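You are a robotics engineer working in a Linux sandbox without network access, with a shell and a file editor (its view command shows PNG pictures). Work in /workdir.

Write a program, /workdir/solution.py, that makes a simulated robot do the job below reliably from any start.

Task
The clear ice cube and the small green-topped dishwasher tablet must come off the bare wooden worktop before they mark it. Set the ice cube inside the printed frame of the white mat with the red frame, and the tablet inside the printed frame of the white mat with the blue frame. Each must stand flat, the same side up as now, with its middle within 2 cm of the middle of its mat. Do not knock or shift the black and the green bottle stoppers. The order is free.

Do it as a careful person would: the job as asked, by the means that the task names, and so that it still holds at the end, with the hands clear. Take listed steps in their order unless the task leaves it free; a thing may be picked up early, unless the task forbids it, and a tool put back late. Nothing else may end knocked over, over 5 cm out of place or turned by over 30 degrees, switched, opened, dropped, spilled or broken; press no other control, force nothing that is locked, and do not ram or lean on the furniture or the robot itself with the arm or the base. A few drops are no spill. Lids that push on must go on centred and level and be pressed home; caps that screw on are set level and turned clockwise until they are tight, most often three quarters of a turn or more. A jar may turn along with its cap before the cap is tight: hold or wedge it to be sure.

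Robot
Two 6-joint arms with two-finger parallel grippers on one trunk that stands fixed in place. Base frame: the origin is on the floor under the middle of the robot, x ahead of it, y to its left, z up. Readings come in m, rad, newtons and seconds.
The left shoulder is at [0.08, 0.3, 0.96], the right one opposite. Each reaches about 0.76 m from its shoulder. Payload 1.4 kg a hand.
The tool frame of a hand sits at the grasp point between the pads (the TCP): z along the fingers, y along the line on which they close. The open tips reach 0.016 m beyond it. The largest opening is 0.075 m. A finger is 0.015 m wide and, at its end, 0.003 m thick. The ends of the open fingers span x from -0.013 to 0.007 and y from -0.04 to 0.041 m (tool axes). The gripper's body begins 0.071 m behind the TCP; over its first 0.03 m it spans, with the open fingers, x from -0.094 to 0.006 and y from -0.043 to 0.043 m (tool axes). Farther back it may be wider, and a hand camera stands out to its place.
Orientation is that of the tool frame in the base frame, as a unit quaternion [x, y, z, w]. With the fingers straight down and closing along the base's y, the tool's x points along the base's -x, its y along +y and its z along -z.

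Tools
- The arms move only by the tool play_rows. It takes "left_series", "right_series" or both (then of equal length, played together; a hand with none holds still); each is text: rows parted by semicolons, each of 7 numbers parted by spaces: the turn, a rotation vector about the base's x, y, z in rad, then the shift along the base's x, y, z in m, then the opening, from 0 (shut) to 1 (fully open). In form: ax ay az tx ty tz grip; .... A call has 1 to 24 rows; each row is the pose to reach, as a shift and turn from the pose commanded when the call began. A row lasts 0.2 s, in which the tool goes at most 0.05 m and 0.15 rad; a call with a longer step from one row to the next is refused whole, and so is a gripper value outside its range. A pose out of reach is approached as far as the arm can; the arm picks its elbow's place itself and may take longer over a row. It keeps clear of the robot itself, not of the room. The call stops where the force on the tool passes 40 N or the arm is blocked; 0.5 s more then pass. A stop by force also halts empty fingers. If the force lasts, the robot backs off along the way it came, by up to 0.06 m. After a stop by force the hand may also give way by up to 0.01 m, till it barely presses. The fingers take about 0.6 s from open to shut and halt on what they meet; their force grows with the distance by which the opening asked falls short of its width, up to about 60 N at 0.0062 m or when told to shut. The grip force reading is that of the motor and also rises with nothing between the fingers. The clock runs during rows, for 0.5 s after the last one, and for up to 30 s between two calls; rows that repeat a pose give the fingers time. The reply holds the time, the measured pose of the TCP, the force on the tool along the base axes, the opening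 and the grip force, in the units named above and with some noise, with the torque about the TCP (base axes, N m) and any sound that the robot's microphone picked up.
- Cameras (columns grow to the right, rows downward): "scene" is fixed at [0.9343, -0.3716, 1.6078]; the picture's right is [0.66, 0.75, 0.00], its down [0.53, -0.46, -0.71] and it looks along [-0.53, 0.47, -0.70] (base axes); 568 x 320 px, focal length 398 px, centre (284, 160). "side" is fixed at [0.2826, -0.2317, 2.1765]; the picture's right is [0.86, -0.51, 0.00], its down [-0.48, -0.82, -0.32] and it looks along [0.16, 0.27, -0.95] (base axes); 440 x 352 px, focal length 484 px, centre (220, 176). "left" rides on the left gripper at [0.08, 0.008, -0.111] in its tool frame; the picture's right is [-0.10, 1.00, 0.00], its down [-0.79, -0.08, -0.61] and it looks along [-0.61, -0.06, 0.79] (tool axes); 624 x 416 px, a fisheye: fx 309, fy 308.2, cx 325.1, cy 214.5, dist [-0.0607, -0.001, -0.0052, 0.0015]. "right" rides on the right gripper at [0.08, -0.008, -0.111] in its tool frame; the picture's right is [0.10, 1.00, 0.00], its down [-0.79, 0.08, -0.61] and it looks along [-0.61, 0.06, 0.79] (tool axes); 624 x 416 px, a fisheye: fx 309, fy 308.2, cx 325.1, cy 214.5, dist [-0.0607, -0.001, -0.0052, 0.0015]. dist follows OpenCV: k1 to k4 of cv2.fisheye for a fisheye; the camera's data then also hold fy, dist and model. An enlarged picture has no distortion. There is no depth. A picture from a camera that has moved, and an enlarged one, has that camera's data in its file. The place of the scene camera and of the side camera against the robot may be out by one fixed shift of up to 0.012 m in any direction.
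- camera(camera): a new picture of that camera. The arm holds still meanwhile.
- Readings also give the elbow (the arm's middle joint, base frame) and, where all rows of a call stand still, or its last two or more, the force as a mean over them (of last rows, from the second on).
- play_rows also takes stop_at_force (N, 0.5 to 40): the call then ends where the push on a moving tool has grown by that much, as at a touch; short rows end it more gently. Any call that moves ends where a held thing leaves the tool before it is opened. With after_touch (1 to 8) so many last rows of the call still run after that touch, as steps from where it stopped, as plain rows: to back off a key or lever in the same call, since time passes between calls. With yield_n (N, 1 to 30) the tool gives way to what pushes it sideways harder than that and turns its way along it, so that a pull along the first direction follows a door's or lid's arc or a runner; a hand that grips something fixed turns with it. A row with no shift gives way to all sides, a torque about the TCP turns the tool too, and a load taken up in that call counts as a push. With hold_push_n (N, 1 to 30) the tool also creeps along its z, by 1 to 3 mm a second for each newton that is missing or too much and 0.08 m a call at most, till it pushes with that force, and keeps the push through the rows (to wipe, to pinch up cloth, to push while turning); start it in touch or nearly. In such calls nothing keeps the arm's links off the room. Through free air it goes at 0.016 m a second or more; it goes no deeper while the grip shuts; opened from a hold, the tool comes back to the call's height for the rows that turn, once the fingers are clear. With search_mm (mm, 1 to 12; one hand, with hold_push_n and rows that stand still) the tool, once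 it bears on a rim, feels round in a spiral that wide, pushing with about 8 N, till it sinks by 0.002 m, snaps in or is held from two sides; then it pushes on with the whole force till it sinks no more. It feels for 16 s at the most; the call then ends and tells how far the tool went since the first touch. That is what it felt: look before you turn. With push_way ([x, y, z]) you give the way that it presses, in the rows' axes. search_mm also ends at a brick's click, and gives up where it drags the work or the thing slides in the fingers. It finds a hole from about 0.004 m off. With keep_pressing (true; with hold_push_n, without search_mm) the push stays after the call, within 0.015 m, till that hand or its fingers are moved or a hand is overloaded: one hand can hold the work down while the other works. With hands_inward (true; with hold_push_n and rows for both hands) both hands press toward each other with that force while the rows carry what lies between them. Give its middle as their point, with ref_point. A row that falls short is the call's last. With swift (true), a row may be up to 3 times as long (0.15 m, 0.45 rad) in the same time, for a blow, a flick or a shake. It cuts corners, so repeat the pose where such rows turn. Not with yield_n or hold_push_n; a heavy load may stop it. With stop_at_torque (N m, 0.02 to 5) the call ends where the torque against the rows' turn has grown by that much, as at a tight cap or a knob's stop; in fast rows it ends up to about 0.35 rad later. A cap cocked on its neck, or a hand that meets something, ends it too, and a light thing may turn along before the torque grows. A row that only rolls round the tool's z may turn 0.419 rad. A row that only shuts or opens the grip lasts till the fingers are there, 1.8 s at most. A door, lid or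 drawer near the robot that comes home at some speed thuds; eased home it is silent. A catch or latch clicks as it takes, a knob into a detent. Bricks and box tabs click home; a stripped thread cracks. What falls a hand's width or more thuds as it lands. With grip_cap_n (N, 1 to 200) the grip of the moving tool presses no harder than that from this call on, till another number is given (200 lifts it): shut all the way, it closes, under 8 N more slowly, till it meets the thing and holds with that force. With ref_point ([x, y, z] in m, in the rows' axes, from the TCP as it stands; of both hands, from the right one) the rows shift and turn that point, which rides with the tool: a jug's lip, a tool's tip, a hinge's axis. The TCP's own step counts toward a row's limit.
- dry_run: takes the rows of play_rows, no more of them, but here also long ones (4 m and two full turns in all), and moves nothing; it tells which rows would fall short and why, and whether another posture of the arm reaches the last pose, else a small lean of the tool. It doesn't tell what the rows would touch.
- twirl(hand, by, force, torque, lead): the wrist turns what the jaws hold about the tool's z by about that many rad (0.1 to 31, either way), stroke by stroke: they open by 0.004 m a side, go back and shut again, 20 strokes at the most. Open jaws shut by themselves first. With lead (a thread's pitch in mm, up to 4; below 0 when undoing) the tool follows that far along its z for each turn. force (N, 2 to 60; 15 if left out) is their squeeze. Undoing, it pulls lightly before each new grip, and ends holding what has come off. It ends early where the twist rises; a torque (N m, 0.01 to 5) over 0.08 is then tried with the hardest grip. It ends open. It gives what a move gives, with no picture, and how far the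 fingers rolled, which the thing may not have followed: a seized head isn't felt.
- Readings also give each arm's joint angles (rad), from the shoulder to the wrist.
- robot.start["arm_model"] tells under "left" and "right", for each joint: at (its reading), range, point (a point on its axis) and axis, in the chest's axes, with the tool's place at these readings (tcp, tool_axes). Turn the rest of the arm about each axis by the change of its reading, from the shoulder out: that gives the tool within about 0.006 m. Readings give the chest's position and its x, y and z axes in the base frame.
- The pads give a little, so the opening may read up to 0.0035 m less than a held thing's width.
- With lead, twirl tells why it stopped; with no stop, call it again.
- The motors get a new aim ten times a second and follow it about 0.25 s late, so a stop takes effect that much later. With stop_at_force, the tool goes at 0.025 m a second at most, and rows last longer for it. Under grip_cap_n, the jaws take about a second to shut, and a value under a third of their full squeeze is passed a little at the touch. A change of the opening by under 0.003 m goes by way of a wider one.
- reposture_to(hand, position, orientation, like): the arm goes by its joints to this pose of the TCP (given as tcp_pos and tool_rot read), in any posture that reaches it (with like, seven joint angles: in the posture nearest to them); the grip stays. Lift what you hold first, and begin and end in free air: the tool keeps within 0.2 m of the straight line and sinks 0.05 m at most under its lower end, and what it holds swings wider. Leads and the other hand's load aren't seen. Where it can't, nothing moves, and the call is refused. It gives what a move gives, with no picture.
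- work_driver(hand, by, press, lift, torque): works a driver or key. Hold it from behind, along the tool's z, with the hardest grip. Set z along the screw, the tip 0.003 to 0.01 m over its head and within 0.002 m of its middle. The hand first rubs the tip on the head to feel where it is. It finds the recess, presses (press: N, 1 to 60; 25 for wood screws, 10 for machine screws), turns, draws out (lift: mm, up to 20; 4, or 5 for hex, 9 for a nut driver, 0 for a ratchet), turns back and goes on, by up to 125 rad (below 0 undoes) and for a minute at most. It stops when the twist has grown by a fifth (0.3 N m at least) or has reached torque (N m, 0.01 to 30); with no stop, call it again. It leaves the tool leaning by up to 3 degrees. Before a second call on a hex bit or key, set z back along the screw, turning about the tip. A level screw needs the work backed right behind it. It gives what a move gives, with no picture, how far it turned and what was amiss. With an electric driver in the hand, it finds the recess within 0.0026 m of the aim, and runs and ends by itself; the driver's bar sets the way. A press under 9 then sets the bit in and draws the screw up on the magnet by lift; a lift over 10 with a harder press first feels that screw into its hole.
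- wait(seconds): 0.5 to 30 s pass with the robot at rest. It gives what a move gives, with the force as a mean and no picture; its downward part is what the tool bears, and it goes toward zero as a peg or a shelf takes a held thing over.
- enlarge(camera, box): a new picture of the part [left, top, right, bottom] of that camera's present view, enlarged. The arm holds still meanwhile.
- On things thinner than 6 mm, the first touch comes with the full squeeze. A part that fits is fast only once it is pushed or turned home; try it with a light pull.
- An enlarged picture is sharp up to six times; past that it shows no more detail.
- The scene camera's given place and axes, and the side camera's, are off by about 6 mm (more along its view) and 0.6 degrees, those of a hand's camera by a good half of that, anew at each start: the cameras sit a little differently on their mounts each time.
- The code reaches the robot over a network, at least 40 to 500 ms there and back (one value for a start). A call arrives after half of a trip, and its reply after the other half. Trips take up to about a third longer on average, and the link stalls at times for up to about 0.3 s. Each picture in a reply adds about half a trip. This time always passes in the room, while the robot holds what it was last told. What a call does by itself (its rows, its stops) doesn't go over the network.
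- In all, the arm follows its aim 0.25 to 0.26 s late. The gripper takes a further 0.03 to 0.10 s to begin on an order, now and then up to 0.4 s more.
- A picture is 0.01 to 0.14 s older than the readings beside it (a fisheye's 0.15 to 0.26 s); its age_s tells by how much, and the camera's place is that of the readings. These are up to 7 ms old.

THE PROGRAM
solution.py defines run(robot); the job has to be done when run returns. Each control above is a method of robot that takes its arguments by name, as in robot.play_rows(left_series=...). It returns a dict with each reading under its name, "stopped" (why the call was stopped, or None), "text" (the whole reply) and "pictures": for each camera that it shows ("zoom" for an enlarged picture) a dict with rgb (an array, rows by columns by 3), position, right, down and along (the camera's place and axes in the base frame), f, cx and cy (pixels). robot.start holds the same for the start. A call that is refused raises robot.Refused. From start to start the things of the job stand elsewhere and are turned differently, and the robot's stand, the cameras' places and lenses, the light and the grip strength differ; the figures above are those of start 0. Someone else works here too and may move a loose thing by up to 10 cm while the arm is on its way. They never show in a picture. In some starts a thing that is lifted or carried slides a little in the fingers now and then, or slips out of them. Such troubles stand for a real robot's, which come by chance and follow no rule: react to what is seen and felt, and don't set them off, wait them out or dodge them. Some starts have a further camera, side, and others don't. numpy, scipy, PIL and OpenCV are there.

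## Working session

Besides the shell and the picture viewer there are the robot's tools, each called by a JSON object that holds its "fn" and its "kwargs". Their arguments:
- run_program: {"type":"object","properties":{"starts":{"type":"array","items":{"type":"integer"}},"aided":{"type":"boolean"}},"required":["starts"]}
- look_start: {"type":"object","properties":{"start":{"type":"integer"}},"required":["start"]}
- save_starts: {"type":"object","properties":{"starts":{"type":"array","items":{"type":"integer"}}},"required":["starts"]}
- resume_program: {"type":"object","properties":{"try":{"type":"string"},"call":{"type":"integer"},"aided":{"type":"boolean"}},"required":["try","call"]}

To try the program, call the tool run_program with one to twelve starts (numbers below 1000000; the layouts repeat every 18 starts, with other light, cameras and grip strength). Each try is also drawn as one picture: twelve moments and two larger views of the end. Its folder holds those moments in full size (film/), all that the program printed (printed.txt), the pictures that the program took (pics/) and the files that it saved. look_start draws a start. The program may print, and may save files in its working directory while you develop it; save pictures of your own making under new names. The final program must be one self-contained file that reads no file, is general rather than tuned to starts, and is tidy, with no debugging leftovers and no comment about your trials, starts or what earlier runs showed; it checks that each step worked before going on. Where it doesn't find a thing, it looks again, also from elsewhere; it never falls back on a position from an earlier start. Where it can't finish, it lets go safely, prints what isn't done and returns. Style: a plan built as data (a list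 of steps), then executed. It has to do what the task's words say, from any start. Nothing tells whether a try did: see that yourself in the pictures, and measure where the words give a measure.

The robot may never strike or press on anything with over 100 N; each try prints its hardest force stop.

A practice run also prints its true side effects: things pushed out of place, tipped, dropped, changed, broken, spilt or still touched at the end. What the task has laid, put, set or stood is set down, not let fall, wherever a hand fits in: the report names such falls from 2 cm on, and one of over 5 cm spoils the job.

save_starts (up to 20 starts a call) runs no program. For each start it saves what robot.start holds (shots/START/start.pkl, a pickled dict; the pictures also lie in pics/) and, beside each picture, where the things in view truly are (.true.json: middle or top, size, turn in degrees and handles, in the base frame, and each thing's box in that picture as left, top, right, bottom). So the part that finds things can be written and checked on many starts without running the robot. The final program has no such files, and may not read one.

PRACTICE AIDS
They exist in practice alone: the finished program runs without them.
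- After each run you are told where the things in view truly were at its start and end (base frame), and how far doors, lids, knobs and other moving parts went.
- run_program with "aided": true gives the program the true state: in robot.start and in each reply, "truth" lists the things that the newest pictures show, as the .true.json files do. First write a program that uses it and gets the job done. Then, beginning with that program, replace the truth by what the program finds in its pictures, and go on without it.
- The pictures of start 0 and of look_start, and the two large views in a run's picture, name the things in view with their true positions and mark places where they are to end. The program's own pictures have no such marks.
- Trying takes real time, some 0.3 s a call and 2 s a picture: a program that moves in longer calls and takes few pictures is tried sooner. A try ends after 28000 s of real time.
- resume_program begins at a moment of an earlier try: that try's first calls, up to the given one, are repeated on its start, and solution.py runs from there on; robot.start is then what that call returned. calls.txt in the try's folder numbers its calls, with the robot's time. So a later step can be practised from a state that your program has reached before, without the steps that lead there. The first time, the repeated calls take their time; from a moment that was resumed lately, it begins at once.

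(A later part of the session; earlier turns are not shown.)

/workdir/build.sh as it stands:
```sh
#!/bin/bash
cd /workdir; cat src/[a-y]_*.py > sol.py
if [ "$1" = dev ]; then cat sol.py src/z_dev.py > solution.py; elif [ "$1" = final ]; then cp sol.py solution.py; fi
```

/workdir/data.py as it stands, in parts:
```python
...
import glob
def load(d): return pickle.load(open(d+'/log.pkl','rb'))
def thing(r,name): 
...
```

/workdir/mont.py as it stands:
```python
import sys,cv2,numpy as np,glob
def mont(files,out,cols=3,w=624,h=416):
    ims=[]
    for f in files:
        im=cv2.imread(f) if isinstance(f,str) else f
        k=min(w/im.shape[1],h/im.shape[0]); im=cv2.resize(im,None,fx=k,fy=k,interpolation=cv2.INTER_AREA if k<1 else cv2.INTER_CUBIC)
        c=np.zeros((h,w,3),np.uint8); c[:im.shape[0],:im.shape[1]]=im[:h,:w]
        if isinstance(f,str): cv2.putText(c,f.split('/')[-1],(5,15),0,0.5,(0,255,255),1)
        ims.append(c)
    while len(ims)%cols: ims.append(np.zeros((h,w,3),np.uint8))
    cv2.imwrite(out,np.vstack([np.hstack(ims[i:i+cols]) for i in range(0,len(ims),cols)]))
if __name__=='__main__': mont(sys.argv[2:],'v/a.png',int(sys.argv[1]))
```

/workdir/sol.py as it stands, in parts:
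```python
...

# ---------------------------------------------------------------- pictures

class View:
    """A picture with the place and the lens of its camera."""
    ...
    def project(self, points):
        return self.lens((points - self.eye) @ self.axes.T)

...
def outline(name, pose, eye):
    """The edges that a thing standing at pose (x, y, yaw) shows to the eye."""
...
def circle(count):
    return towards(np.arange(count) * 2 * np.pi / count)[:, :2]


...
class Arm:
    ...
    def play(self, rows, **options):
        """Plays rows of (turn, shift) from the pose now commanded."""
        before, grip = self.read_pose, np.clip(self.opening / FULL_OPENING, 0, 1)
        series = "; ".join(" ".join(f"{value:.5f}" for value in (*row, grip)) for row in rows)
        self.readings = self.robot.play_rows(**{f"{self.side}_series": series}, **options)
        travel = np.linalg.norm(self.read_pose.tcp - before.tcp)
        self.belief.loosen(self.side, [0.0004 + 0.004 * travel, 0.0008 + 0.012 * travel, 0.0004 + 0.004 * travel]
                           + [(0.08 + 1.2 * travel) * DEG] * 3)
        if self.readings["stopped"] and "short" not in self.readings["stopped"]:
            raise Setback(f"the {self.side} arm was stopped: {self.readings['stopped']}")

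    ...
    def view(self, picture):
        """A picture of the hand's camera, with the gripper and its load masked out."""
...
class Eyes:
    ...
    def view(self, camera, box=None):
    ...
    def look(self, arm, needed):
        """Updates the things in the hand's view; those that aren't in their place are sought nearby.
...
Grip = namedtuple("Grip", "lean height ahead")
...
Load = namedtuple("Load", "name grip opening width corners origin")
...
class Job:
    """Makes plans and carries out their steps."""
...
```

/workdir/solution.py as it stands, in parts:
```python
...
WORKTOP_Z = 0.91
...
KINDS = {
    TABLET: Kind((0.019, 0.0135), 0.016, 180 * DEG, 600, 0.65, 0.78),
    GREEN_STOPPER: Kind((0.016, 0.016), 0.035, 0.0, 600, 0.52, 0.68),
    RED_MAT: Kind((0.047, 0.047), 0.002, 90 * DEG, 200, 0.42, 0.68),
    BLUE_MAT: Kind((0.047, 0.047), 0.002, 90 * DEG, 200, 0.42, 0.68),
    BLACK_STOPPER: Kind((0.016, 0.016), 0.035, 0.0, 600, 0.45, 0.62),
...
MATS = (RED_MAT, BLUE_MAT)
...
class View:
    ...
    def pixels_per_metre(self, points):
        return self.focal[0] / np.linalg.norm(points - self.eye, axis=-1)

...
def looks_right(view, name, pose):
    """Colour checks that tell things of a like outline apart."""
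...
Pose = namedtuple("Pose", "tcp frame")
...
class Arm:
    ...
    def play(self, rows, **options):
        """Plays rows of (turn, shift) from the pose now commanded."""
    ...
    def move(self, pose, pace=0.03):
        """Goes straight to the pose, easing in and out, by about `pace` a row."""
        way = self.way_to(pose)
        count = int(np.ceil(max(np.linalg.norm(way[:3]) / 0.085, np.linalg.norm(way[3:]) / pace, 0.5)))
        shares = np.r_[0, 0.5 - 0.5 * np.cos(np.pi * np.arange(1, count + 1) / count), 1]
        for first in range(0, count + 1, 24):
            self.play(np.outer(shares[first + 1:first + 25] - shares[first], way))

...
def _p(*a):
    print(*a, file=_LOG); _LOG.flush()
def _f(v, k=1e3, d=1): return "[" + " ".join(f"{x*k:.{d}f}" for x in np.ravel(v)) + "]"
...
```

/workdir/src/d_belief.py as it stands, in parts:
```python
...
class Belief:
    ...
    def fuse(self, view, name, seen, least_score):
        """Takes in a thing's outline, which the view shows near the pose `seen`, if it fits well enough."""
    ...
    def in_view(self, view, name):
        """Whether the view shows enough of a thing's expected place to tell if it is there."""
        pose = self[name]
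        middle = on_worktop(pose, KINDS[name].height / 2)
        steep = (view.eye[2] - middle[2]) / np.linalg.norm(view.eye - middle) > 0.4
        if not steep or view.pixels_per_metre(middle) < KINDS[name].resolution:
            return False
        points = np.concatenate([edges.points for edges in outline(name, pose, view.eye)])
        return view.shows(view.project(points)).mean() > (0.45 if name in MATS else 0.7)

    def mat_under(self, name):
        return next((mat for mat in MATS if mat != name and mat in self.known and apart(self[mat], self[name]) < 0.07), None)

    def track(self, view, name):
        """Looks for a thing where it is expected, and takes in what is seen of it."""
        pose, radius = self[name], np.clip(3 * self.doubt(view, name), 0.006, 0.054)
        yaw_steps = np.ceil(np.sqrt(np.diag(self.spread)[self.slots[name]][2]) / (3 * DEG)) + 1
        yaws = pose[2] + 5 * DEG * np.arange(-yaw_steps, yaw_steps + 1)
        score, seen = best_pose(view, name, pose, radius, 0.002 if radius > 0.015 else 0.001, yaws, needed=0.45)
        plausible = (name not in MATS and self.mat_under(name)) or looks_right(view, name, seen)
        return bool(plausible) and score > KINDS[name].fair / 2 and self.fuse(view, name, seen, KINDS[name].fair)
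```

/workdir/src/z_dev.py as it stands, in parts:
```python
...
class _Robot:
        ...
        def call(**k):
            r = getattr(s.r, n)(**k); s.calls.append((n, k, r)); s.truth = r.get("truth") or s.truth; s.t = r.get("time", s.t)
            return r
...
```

```bash
cd /workdir; head -90 $(ls -d runs/* | tail -1)/dev.txt | cut -c1-260
```

```text
survey []
    survey #6: red-f* 0.84 [3.3 -9.5]0; blue-* 0.95 [0.2 -7.6]0; black* 0.95 [0.8 -9.0]; ice c* 0.82 [1.7 -9.4]-1; table* 0.95 [3.8 -5.3]-0; green* 0.95 [2.6 -6.2]
approach ['right', 'ice cube', '']
      t9 move->[423 -44 108] miss [2.4 2.5 -0.9][-0.1 -0.3 0.1] F[-2 -2 -0] w75.1 
    mount [-2.0 -4.2 3.6] 0.67
    look e=[2.5 -3.1 2.7][0.2 2.2 -1.9] #9: red-f 0.95 [5.6 2.1]-0; blue- 0.99 [-3.5 -1.9]-0; ice c 0.98 [-2.9 -0.8]0
      t11 move->[418 -37 108] miss [-0.4 1.0 1.7][0.5 -0.3 -0.2] F[-4 -3 -3] w75.1 
pick_up ['right', 'ice cube', ''] cost 0.01 lean 36 h 23 ah 4 tw 0 op 58
      t13 move->[433 -26 67] miss [-2.1 -2.9 -7.0][-0.6 1.0 0.1] F[-0 -1 2] w58.1 
      t14 move->[433 -26 67] miss [0.0 -0.2 1.6][-0.1 0.2 0.1] F[-1 -1 1] w58.1 
    mount [-2.2 -4.0 4.3] 0.73
    look e=[2.5 -3.1 2.7][0.2 2.2 -1.9] #19: ice c MISSED; ice c* 0.90 [-2.5 -1.3]-3
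SETBACK the ice cube is not where it was
recover []
approach ['right', 'ice cube', '']
      t20 move->[425 -32 90] miss [0.0 -0.5 12.6][0.9 -1.1 -0.1] F[1 0 -2] w58.1 
      t22 move->[512 -35 108] miss [1.6 -0.4 -11.4][-0.8 1.2 0.2] F[-5 -2 -2] w75.1 
    look e=[2.9 -2.7 2.7][-0.0 2.3 -1.8] #23: green 0.98 [-3.4 -3.7]; red-f 0.99 [-0.9 0.6]-0; blue- 1.00 [-3.3 -2.7]-0; black 0.97 [-2.2 -2.8]; ice c 1.00 [-2.1 -2.2]-2
      t23 move->[513 -37 108] miss [-0.4 0.5 1.2][0.2 -0.4 0.1] F[-4 -2 -2] w75.1 
pick_up ['right', 'ice cube', ''] cost 0.03 lean 40 h 23 ah 4 tw 0 op 58
      t25 move->[527 -25 67] miss [-1.3 0.8 -5.6][-0.1 -0.2 -0.1] F[-3 -3 1] w57.9 
      t26 move->[527 -25 67] miss [0.6 0.7 5.8][0.2 -0.6 -0.3] F[3 0 1] w57.9 
      t27 move->[527 -25 67] miss [-0.7 -0.1 6.4][0.0 -0.3 0.1] F[-0 -1 0] w57.9 
    look e=[4.1 -4.0 2.5][-0.0 2.3 -1.9] #29: blue- 0.99 [-3.9 -1.1]-0; ice c 0.99 [-2.9 -0.9]-2
      t30 move->[540 -13 29] miss [1.1 0.2 -8.3][-0.3 0.8 0.1] F[-9 -6 -2] w57.9 
      t31 move->[540 -13 29] miss [0.5 -0.5 1.7][0.1 -0.1 -0.1] F[-5 -2 -1] w57.9 
    look e=[3.9 -4.3 2.5][-0.0 2.4 -1.9] #33: blue- 0.99 [-3.9 -1.2]-0; ice c* 0.81 [-3.5 -1.9]-6
      t32 move->[541 -12 23] miss [-1.3 0.0 -2.5][-0.2 0.3 -0.3] F[2 1 2] w57.9 
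      t34 move->[541 -12 23] miss [-0.6 0.1 0.8][0.1 0.2 0.0] F[2 0 1] w57.9 
      grip w31.8 f19.3 z22.0 F[-4 -2 0]
      t38 move->[534 -16 40] miss [-1.4 -0.6 14.1][0.6 -1.0 0.1] F[4 2 -2] w31.8 
carry ['right', 'ice cube', '']
      t40 move->[535 -16 42] miss [1.8 1.0 1.5][0.3 -0.4 -0.0] F[0 1 -3] w31.8 
      t42 move->[499 30 42] miss [-0.3 -0.6 -3.6][-0.0 0.1 0.0] F[5 2 2] w30.8 
      t44 move->[462 76 42] miss [-1.0 -0.1 -4.0][-0.6 0.4 0.1] F[4 3 1] w30.8 
SETBACK the right arm was stopped: stopped in row 5 (right hand): the held thing left the tool; the commanded pose is now the measured one
recover []
      grip w57.8 f0.0 z52.0 F[0 1 -0]
      t50 move->[419 113 90] miss [-0.3 -0.5 10.3][0.6 -0.5 0.0] F[0 0 -2] w57.8 
    look e=[4.8 -4.9 4.9][-0.1 2.6 -2.2] #45: red-f 0.99 [-2.1 0.0]0; ice c 0.80 [-4.2 -0.9]-6
approach ['right', 'ice cube', '']
      t54 move->[409 86 108] miss [-1.4 0.1 -0.2][0.1 0.0 -0.1] F[1 -1 -1] w74.9 
    look e=[3.3 -1.5 5.7][0.6 2.3 -2.6] #48: red-f 1.00 [-4.3 5.3]0; blue- 0.99 [-5.1 2.6]-0; ice c 0.90 [-4.2 3.0]-4
      t56 move->[410 88 108] miss [0.5 -1.2 -2.5][-0.0 0.3 0.4] F[2 3 1] w74.9 
pick_up ['right', 'ice cube', ''] cost 0.02 lean 38 h 23 ah 4 tw 0 op 58
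      t57 move->[424 100 67] miss [2.9 1.7 -15.2][-0.9 0.6 -0.0] F[-2 -1 0] w58.6 
      t59 move->[424 100 67] miss [0.4 0.1 1.8][-0.0 -0.1 -0.2] F[-3 -3 0] w58.6 
    look e=[2.9 0.4 5.5][0.5 2.3 -2.6] #53: red-f 1.00 [-3.7 4.3]0; ice c 0.96 [-4.1 3.1]-4
      t61 move->[437 111 29] miss [-0.3 -1.5 -2.4][-0.1 0.1 0.3] F[-1 -1 2] w58.6 
    look e=[2.9 0.4 5.5][0.5 2.3 -2.6] #63: 
SETBACK the ice cube is not where it was
recover []
approach ['right', 'ice cube', '']
      t67 move->[430 106 72] miss [-1.4 0.7 18.6][1.2 -1.0 -0.1] F[2 2 -2] w58.6 
      t68 move->[418 94 90] miss [-0.9 0.6 -1.6][-0.1 0.0 -0.2] F[-2 -2 -3] w58.6 
      t70 move->[410 88 108] miss [0.1 -0.5 -4.8][-0.4 0.4 -0.2] F[3 3 1] w74.6 
    look e=[2.8 -1.2 5.8][0.7 2.4 -2.5] #68: red-f 1.00 [-3.5 4.1]0; blue- 0.99 [-4.8 2.2]-0; black 0.94 [-4.0 2.2]; ice c 0.95 [-4.0 3.0]-3
      t72 move->[410 88 108] miss [-0.4 0.4 -0.9][0.0 0.2 0.8] F[2 1 -0] w74.6 
pick_up ['right', 'ice cube', ''] cost 0.01 lean 38 h 23 ah 4 tw 0 op 58
      t74 move->[425 99 67] miss [3.1 -0.3 -10.2][-0.5 0.4 -0.4] F[0 -0 2] w57.8 
      t75 move->[425 99 67] miss [-0.2 -0.8 0.1][-0.1 0.2 -0.3] F[1 1 2] w57.8 
    look e=[2.6 0.6 5.6][0.6 2.4 -2.5] #73: red-f 0.99 [-3.2 4.2]-0; ice c 0.99 [-3.9 3.1]-2
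      t77 move->[438 111 29] miss [-0.3 0.9 -0.5][0.1 -0.2 0.1] F[1 1 4] w57.8 
    look e=[2.6 0.6 5.6][0.6 2.4 -2.5] #83: 
SETBACK the ice cube is not where it was
recover []
approach ['right', 'ice cube', '']
      t83 move->[430 103 70] miss [-1.7 -0.1 19.4][1.4 -1.2 0.0] F[1 0 -2] w57.8 
      t85 move->[418 91 90] miss [-1.8 -0.0 -3.0][-0.3 0.2 -0.1] F[-1 -2 -2] w57.8 
      t86 move->[411 87 108] miss [-0.3 0.3 -6.3][-0.4 0.2 -0.1] F[4 5 2] w75.0 
    look e=[2.6 -0.7 6.1][0.7 2.4 -2.4] #88: red-f 1.00 [-3.1 4.1]-0; blue- 0.99 [-4.5 1.9]-0; black 0.94 [-3.6 1.8]; ice c 0.94 [-3.8 3.1]-2
      t88 move->[411 87 108] miss [1.0 0.5 3.3][0.1 -0.3 0.2] F[4 4 2] w75.0 
pick_up ['right', 'ice cube', ''] cost 0.01 lean 38 h 23 ah 4 tw 0 op 58
      t90 move->[425 99 67] miss [2.1 -0.1 -12.4][-0.8 0.8 0.1] F[0 -0 1] w58.3 
      t91 move->[425 99 67] miss [0.6 -0.9 -0.6][-0.3 0.2 0.1] F[-1 -1 2] w58.3 
    look e=[2.6 0.5 5.6][0.7 2.4 -2.4] #93: red-f 0.99 [-2.9 4.1]-0; ice c 0.99 [-3.7 3.0]-2
      t94 move->[438 110 29] miss [-0.3 -1.1 -1.9][-0.0 0.2 -0.1] F[-1 -1 2] w58.3 
    look e=[2.6 0.5 5.6][0.7 2.4 -2.4] #103: 
SETBACK the ice cube is not where it was
recover []
approach ['right', 'ice cube', '']
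      t100 move->[431 105 71] miss [-1.2 1.1 18.9][1.2 -1.0 -0.1] F[-0 0 -2] w58.3 
      t101 move->[419 93 90] miss [-1.3 0.1 -0.6][-0.1 -0.0 -0.1] F[0 -2 -2] w58.3 
      t102 move->[411 87 108] miss [-2.2 -1.4 -6.8][-0.3 0.3 -0.3] F[4 4 2] w75.2 
    look e=[2.6 -1.1 6.0][0.8 2.4 -2.3] #108: red-f 1.00 [-2.8 4.0]-0; blue- 0.99 [-4.4 1.6]-0; black 0.94 [-3.4 1.6]; ice c 0.97 [-3.6 3.0]-2
      t104 move->[411 87 108] miss [3.4 1.7 3.5][0.5 -0.3 0.3] F[2 2 2] w75.2 
pick_up ['right', 'ice cube', ''] cost 0.01 lean 38 h 23 ah 4 tw 0 op 58
      t107 move->[425 99 67] miss [2.0 -0.6 -12.9][-0.9 0.9 -0.0] F[-4 -5 -0] w58.8 
      t108 move->[425 99 67] miss [0.4 -0.4 -0.1][-0.3 0.2 -0.0] F[-1 -1 1] w58.8 
    look e=[2.7 0.4 5.5][0.7 2.4 -2.3] #113: red-f 0.99 [-2.7 4.0]-0; ice c 0.98 [-3.6 3.0]-2
```

```bash
cd /workdir; sed -n '91,130p' runs/009_start1/dev.txt | cut -c1-200 | grep -v "^    look" | tail -28; cat > look.py <<'E'
"""python3 look.py RUN call [call...]: pictures of these calls (1-based as in dev.txt #n; takes the pictures of the look ending there)"""
import sys,pickle,glob
from sol import *
import sol
from mont import mont
def load(run):
    d=sorted(glob.glob(f'runs/{run}*'))[-1]; return pickle.load(open(d+'/log.pkl','rb'))
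def restore(L,st):
    class R: pass
    r=R(); r.start=L['start']; j=Job(r); b=j.belief
    b.slots,b.mean,b.spread,b.known=st[1][0],st[1][1].copy(),st[1][2].copy(),set(st[1][3])
    arm=j.arms[st[2]]; arm.readings=st[3]; arm.mount_error,arm.mount_score=st[5],st[6]
    if st[4]: arm.load=Load(st[4][0],Grip(*st[4][1]),*st[4][2:])
    return j,arm,r
def draw(L,i,marks=True):
    n,k,r=L['calls'][i]; p=list(r['pictures'].values())[0]; cam=k['camera']
    im=p['rgb'][:,:,::-1].copy()
    sts=[s for s in L['states'] if s[0]<=i]
    if cam in('left','right') and sts and marks:
        j,arm,_=restore(L,sts[-1]); v=arm.view(p)
        cs,_=cv2.findContours(v.hidden,cv2.RETR_LIST,cv2.CHAIN_APPROX_NONE); cv2.drawContours(im,cs,-1,(0,140,255),1)
        for name in j.belief.known:
            for e in outline(name,j.belief[name],v.eye):
                for q in np.clip(v.project(e.points),-9999,9999): cv2.circle(im,(int(q[0]),int(q[1])),1,(255,0,255),-1)
    v=View(p,cam)
    for l in L['looks'] if marks else ():
        if l[1]==cam and i<=l[0]<=i+12 and abs(l[8][0]-v.focal[0])<1e-3 and np.linalg.norm(l[5]-v.eye)<0.04 and not any(c[0]=='play_rows' for c in L['calls'][i:l[0]]):
            v2=View(p,cam); v2.eye,v2.axes=l[5],l[6]
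            for e in outline(l[2],l[4],v2.eye):
                for q in np.clip(v2.project(e.points),-9999,9999): cv2.circle(im,(int(q[0]),int(q[1])),1,(255,255,0) if l[3] else (0,0,255),-1)
    cv2.putText(im,f'{i+1} {cam}',(5,15),0,0.5,(0,255,255),1)
    return im
if __name__=='__main__':
    L=load(sys.argv[1]); ims=[]
    for a in sys.argv[2:]:
        ims.append(draw(L,abs(int(a))-1,int(a)>0))
    mont(ims,'v/a.png',min(len(ims),3 if len(ims)>4 else 2),*((520,347) if len(ims)>4 else (624,416)))
E
python3 - <<'E'
import pickle
L=pickle.load(open('runs/009_start1/log.pkl','rb'))
print([(i+1,k.get('camera','')[:2]+('z' if n=='enlarge' else '')) for i,(n,k,r) in enumerate(L['calls'][:64]) if n!='play_rows'])
E
python3 look.py 009 13 14 32 33 55 56
```

```text
      t110 move->[438 110 29] miss [-0.7 0.8 0.0][0.2 -0.1 0.3] F[-1 -1 1] w58.8 
      t114 move->[439 111 23] miss [-0.5 -0.7 -0.7][0.3 -0.0 0.1] F[-3 -4 -0] w58.8 
      grip w31.7 f18.9 z20.9 F[-2 -2 -0]
      t118 move->[434 106 39] miss [-0.2 0.1 14.9][1.0 -1.0 0.1] F[4 3 -1] w31.7 
carry ['right', 'ice cube', '']
      t120 move->[434 106 44] miss [0.4 1.1 3.4][0.4 -0.2 -0.0] F[0 0 -3] w31.7 
SETBACK the right arm was stopped: stopped in row 4 (right hand): the held thing left the tool; the commanded pose is now the measured one
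recover []
      grip w57.7 f0.0 z61.6 F[1 0 1]
      t126 move->[408 130 90] miss [-0.1 -0.1 12.4][0.9 -0.6 0.1] F[1 -0 -3] w57.7 
approach ['right', 'ice cube', '']
      t130 move->[395 103 110] miss [-0.7 -3.8 -7.7][-1.0 0.5 0.2] F[4 5 3] w74.7 
      t132 move->[395 106 110] miss [2.0 1.4 0.2][0.3 -0.3 -0.8] F[4 4 1] w74.7 
pick_up ['right', 'ice cube', ''] cost 0.00 lean 38 h 23 ah 4 tw 0 op 58
      t134 move->[407 120 69] miss [1.3 1.8 -11.8][-0.9 0.6 -0.1] F[0 0 1] w58.4 
      t135 move->[407 120 69] miss [0.1 0.4 1.8][0.2 -0.1 -0.0] F[-0 -0 2] w58.4 
SETBACK the ice cube is not where it was
recover []
park ['right']
      t140 move->[400 112 90] miss [-1.5 -0.5 17.4][1.3 -0.9 0.2] F[0 1 -2] w58.4 
      t144 move->[310 -300 110] miss [-1.5 0.5 -8.3][0.3 0.8 0.3] F[-0 1 -2] w58.4 
END t=144.4 calls=145 cpu=23
[(1, 'sc'), (2, 'sc'), (3, 'scz'), (4, 'scz'), (5, 'scz'), (6, 'scz'), (8, 'ri'), (9, 'riz'), (13, 'ri'), (14, 'riz'), (15, 'riz'), (16, 'riz'), (17, 'riz'), (18, 'sc'), (19, 'scz'), (22, 'ri'), (23, 'riz'), (28, 'ri'), (29, 'riz'), (32, 'ri'), (33, 'riz'), (44, 'ri'), (45, 'riz'), (47, 'ri'), (48, 'riz'), (52, 'ri'), (53, 'riz'), (55, 'ri'), (56, 'riz'), (57, 'riz'), (58, 'riz'), (59, 'riz'), (60, 'sc'), (61, 'scz'), (62, 'scz'), (63, 'scz')]
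```

View /workdir/v/a.png

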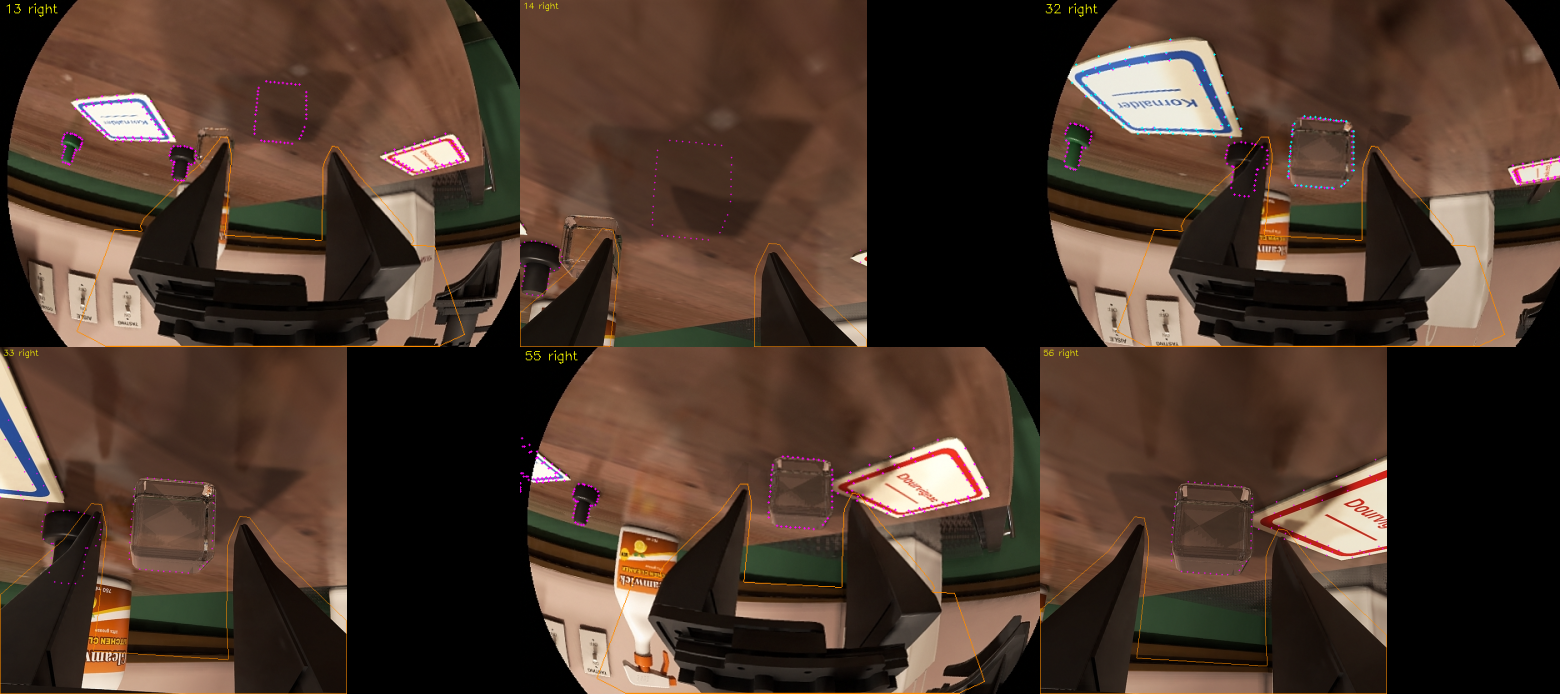

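```bash
cd /workdir; python3 - <<'E'
s=open('src/d_belief.py').read()
s=s.replace('''        steep = (view.eye[2] - middle[2]) / np.linalg.norm(view.eye - middle) > 0.4
        if not steep or view.pixels_per_metre(middle) < KINDS[name].resolution:
''','''        slope = (view.eye[2] - WORKTOP_Z) / np.linalg.norm(view.eye - middle)
        if slope < (0.25 if name in MATS else 0.14) or view.pixels_per_metre(middle) < KINDS[name].resolution:
''')
s=s.replace('''        plausible = (name not in MATS and self.mat_under(name)) or looks_right(view, name, seen)
        return bool(plausible) and score > KINDS[name].fair / 2 and self.fuse(view, name, seen, KINDS[name].fair)
''','''        plausible = looks_right(view, name, seen) or (name not in MATS and self.mat_under(name))
        least_score = KINDS[name].fair if plausible else np.inf if name in MATS else KINDS[name].sure
        return score > least_score / 2 and self.fuse(view, name, seen, least_score)
''')
open('src/d_belief.py','w').write(s)
E
./build.sh dev; cat >> solution.py <<'E'

def _rel(arm,name):
    r=_R.camera(camera='scene')
    t=[t for t in _R.truth if t['name'].split()[-1]==name.split()[-1]]
    if not t: return 'unseen'
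    p=arm.read_pose; return _f((np.array(t[0]['centre'])-p.tcp)@p.frame)+f" z{(t[0]['centre'][2]-.91)*1e3:.0f} "+str({k:v for k,v in t[0].items() if k not in('name','centre','box','size','foot_top_z')})
def _carry(self,arm,name,goal):
    p0=arm.pose
    for cap in(20,8,60):
        for k in range(4):
            arm.play(np.zeros((5,6)),grip_cap_n=cap)
            _p('HOLD',cap,_R.t,arm.width,arm.readings[arm.side+'_gripper_force'],_rel(arm,name))
        for k in range(2):
            arm.move(Pose(p0.tcp+[-0.02,0.05*(k==0),0.012],p0.frame),0.016)
            _p('MOVE',cap,_R.t,arm.width,arm.readings[arm.side+'_gripper_force'],_rel(arm,name))
    raise SystemExit
Job.carry=_carry
def _rec(self):
    if any(a.load for a in self.out): raise SystemExit
Job.recover=_rec
_r2=run
def run(robot):
    try: _r2(robot)
    except SystemExit: pass
E
```

```text
(no output)
```

{"fn": "run_program", "kwargs": {"starts": [1,4,7], "aided": true}}

```text
start 1: the program ran to its end; ended at 58 s after 56 calls; force stops 0; side effects: ice is still touched; picture: runs/010_start1/film.png
truly, at the start (base frame, m): ice cube middle [0.455, -0.011, 0.926], turned -143.0 degrees; beer mat middle [0.398, 0.175, 0.911], turned 97.0 degrees; dishwasher tablet middle [0.369, -0.123, 0.918], turned -117.0 degrees; beer mat middle [0.587, -0.098, 0.911], turned -51.0 degrees; bottle stopper middle [0.617, -0.014, 0.927], turned -96.0 degrees; bottle stopper middle [0.691, -0.162, 0.927], turned 37.0 degrees; paper bag middle [0.57, 0.58, 1.025]
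truly, at the end (base frame, m): ice cube middle [0.429, -0.005, 0.926], turned -142.0 degrees; beer mat middle [0.398, 0.175, 0.911], turned 97.0 degrees; dishwasher tablet middle [0.369, -0.123, 0.918], turned -117.0 degrees; beer mat middle [0.587, -0.098, 0.911], turned -51.0 degrees; bottle stopper middle [0.617, -0.014, 0.927], turned -96.0 degrees; bottle stopper middle [0.691, -0.162, 0.927], turned 37.0 degrees; top left service counter drawer middle [0.572, -0.011, 0.779], slid to -0.0 (shut 0.0, open 0.475); second left service counter drawer middle [0.572, -0.011, 0.635], slid to 0.0 (shut 0.0, open 0.475); spray bottle middle [0.77, 0.1, 1.045], turned -90.0 degrees; paper bag middle [0.57, 0.58, 1.025]; spray bottle trigger middle [0.77, 0.137, 1.135], turned to -0.0 degrees (shut 0.0, open 20.0)
truly, parts that move: top left service counter drawer slides from 0 (shut) to 475 (open) mm: -0 at the start, -0 to -0 on the way, -0 at the end; second left service counter drawer slides from 0 (shut) to 475 (open) mm: 0 at the start, 0 to 0 on the way, 0 at the end; spray bottle trigger turns from 0 (shut) to 20 (open) degrees: -0 at the start, -0 to -0 on the way, -0 at the end

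start 4: the program ran to its end; ended at 12 s after 97 calls; force stops 0; side effects: none; picture: runs/010_start4/film.png
truly, at the start (base frame, m): ice cube middle [0.605, 0.153, 0.926], turned 45.0 degrees; beer mat middle [0.534, 0.31, 0.911], turned 79.0 degrees; dishwasher tablet middle [0.535, 0.034, 0.918], turned 121.0 degrees; beer mat middle [0.653, -0.085, 0.911], turned 74.0 degrees; bottle stopper middle [0.789, 0.22, 0.927], turned 88.0 degrees; bottle stopper middle [0.68, 0.07, 0.927], turned 152.0 degrees; top left service counter drawer middle [0.722, 0.139, 0.779], slid to -0.0 (shut 0.0, open 0.475); second left service counter drawer middle [0.722, 0.139, 0.635], slid to 0.0 (shut 0.0, open 0.475)
truly, at the end (base frame, m): ice cube middle [0.605, 0.153, 0.926], turned 45.0 degrees; beer mat middle [0.534, 0.31, 0.911], turned 79.0 degrees; dishwasher tablet middle [0.535, 0.034, 0.918], turned 121.0 degrees; beer mat middle [0.653, -0.085, 0.911], turned 74.0 degrees; bottle stopper middle [0.789, 0.22, 0.927], turned 88.0 degrees; bottle stopper middle [0.68, 0.07, 0.927], turned 152.0 degrees; top left service counter drawer middle [0.722, 0.139, 0.779], slid to -0.0 (shut 0.0, open 0.475); second left service counter drawer middle [0.722, 0.139, 0.635], slid to 0.0 (shut 0.0, open 0.475)
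truly, parts that move: top left service counter drawer slides from 0 (shut) to 475 (open) mm: -0 at the start, -0 to -0 on the way, -0 at the end; second left service counter drawer slides from 0 (shut) to 475 (open) mm: 0 at the start, 0 to 0 on the way, 0 at the end
Not done: the ice cube is not on the red-framed mat.
Not done: the tablet is not on the blue-framed mat.

start 7: the program ran to its end; ended at 98 s after 72 calls; force stops 0; side effects: ice is still touched; picture: runs/010_start7/film.png
truly, at the start (base frame, m): ice cube middle [0.544, 0.144, 0.926], turned 136.0 degrees; beer mat middle [0.575, 0.26, 0.911], turned -103.0 degrees; dishwasher tablet middle [0.575, -0.051, 0.918], turned -119.0 degrees; beer mat middle [0.605, -0.204, 0.911], turned -2.0 degrees; bottle stopper middle [0.677, 0.263, 0.927], turned -63.0 degrees; bottle stopper middle [0.674, -0.036, 0.927], turned -77.0 degrees; top left service counter drawer middle [0.722, 0.039, 0.779], slid to -0.0 (shut 0.0, open 0.475)
truly, at the end (base frame, m): ice cube middle [0.529, 0.071, 0.945], turned 137.0 degrees; beer mat middle [0.575, 0.26, 0.911], turned -103.0 degrees; dishwasher tablet middle [0.575, -0.051, 0.918], turned -119.0 degrees; beer mat middle [0.605, -0.204, 0.911], turned -2.0 degrees; bottle stopper middle [0.677, 0.263, 0.927], turned -63.0 degrees; bottle stopper middle [0.674, -0.036, 0.927], turned -77.0 degrees; top left service counter drawer middle [0.722, 0.039, 0.779], slid to -0.0 (shut 0.0, open 0.475); second left service counter drawer middle [0.722, 0.039, 0.635], slid to 0.0 (shut 0.0, open 0.475); spray bottle middle [0.92, 0.15, 1.045], turned -90.0 degrees; spray bottle trigger middle [0.92, 0.187, 1.135], turned to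 -0.0 degrees (shut 0.0, open 20.0)
truly, parts that move: top left service counter drawer slides from 0 (shut) to 475 (open) mm: -0 at the start, -0 to -0 on the way, -0 at the end; spray bottle trigger turns from 0 (shut) to 20 (open) degrees: -0 at the start, -0 to -0 on the way, -0 at the end; second left service counter drawer slides from 0 (shut) to 475 (open) mm: 0 at the start, 0 to 0 on the way, 0 at the end
Planning anew: the ice cube is not where it was.
```

```bash
cd /workdir; for d in runs/010*; do echo $d; grep -E "HOLD|MOVE|SETB|grip w|pick_up" $d/dev.txt | cut -c1-170; done
```

```text
runs/010_start1
pick_up ['right', 'ice cube', ''] cost 0.01 lean 36 h 23 ah 4 tw 0 op 58
      grip w31.5 f19.2 z21.0 F[1 0 1]
HOLD 20 24.7 0.0315 19.8 [6.4 -7.0 10.7] z21 {'yaw': -143.0, 'tilt': 1}
HOLD 20 26.8 0.0315 19.1 [6.4 -7.0 10.7] z21 {'yaw': -143.0, 'tilt': 1}
HOLD 20 28.7 0.0315 19.6 [5.9 -6.9 10.1] z22 {'yaw': -143.0, 'tilt': 1}
HOLD 20 30.7 0.0315 19.2 [6.1 -7.0 10.1] z22 {'yaw': -143.0, 'tilt': 1}
MOVE 20 32.7 0.0308 16.8 [24.4 -9.2 30.2] z16 {'yaw': -142.0, 'tilt': 0}
MOVE 20 34.7 0.0308 16.0 [23.2 -5.4 29.4] z16 {'yaw': -142.0, 'tilt': 0}
HOLD 8 36.7 0.0313 10.7 [23.4 -6.0 29.0] z16 {'yaw': -142.0, 'tilt': 0}
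HOLD 8 38.8 0.0313 10.9 [23.4 -5.9 29.0] z16 {'yaw': -142.0, 'tilt': 0}
HOLD 8 40.7 0.0313 11.1 [23.3 -5.9 29.0] z16 {'yaw': -142.0, 'tilt': 0}
HOLD 8 42.7 0.0313 10.3 [23.3 -5.9 29.2] z16 {'yaw': -142.0, 'tilt': 0}
MOVE 8 44.5 0.0313 11.4 [22.9 -9.1 29.0] z16 {'yaw': -142.0, 'tilt': 0}
MOVE 8 46.3 0.0313 10.0 [18.7 -5.7 23.9] z16 {'yaw': -143.0, 'tilt': 0}
HOLD 60 48.3 0.0307 47.1 [18.1 -5.0 24.0] z16 {'yaw': -143.0, 'tilt': 0}
HOLD 60 50.3 0.0307 47.5 [18.5 -5.8 23.7] z16 {'yaw': -143.0, 'tilt': 0}
HOLD 60 52.2 0.0307 46.9 [18.5 -5.7 23.7] z16 {'yaw': -143.0, 'tilt': 0}
HOLD 60 54.3 0.0307 47.5 [18.4 -5.6 23.7] z16 {'yaw': -143.0, 'tilt': 0}
MOVE 60 56.2 0.0307 47.1 [18.1 -9.5 24.5] z16 {'yaw': -143.0, 'tilt': 1}
MOVE 60 58.1 0.0307 47.1 [18.1 -5.4 24.0] z16 {'yaw': -142.0, 'tilt': 0}
runs/010_start4
runs/010_start7
pick_up ['left', 'ice cube', ''] cost 0.18 lean 38 h 23 ah 4 tw 270 op 58
SETBACK the ice cube is not where it was
pick_up ['left', 'ice cube', ''] cost 0.08 lean 38 h 23 ah 4 tw 270 op 58
      grip w31.6 f16.5 z19.0 F[-4 3 -1]
HOLD 20 52.0 0.0316 16.4 [4.3 3.2 11.2] z18 {'yaw': 137.0, 'tilt': 2}
HOLD 20 54.8 0.0316 16.5 [4.4 3.2 11.4] z18 {'yaw': 137.0, 'tilt': 2}
HOLD 20 57.5 0.0316 16.5 [4.8 3.2 11.8] z18 {'yaw': 137.0, 'tilt': 2}
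HOLD 20 60.2 0.0316 16.7 [4.3 3.2 11.3] z19 {'yaw': 137.0, 'tilt': 2}
MOVE 20 62.8 0.0316 16.9 [5.2 2.5 13.3] z32 {'yaw': 138.0, 'tilt': 0}
MOVE 20 65.5 0.0316 17.1 [5.6 5.4 12.6] z36 {'yaw': 137.0, 'tilt': 1}
HOLD 8 68.2 0.0318 6.8 [5.9 5.5 12.5] z36 {'yaw': 137.0, 'tilt': 1}
HOLD 8 70.8 0.0318 6.8 [6.0 5.5 12.4] z36 {'yaw': 137.0, 'tilt': 1}
HOLD 8 73.5 0.0318 6.5 [6.1 5.7 12.3] z36 {'yaw': 137.0, 'tilt': 1}
HOLD 8 76.2 0.0318 6.8 [5.8 4.9 12.7] z36 {'yaw': 137.0, 'tilt': 1}
MOVE 8 78.7 0.0318 6.6 [5.5 1.6 13.7] z17 {'yaw': 138.0, 'tilt': 1}
MOVE 8 81.0 0.0318 6.5 [6.6 4.9 13.7] z38 {'yaw': 137.0, 'tilt': 2}
HOLD 60 83.8 0.031 51.4 [5.9 5.2 12.9] z38 {'yaw': 137.0, 'tilt': 2}
HOLD 60 86.4 0.031 51.5 [5.9 5.2 12.9] z38 {'yaw': 137.0, 'tilt': 2}
HOLD 60 89.2 0.031 51.5 [5.9 5.2 12.9] z38 {'yaw': 137.0, 'tilt': 2}
HOLD 60 91.9 0.031 51.4 [5.9 5.3 12.8] z38 {'yaw': 137.0, 'tilt': 2}
MOVE 60 94.7 0.031 51.5 [5.0 1.9 13.6] z19 {'yaw': 138.0, 'tilt': 1}
MOVE 60 97.1 0.031 51.7 [7.7 5.2 13.9] z35 {'yaw': 137.0, 'tilt': 1}
```

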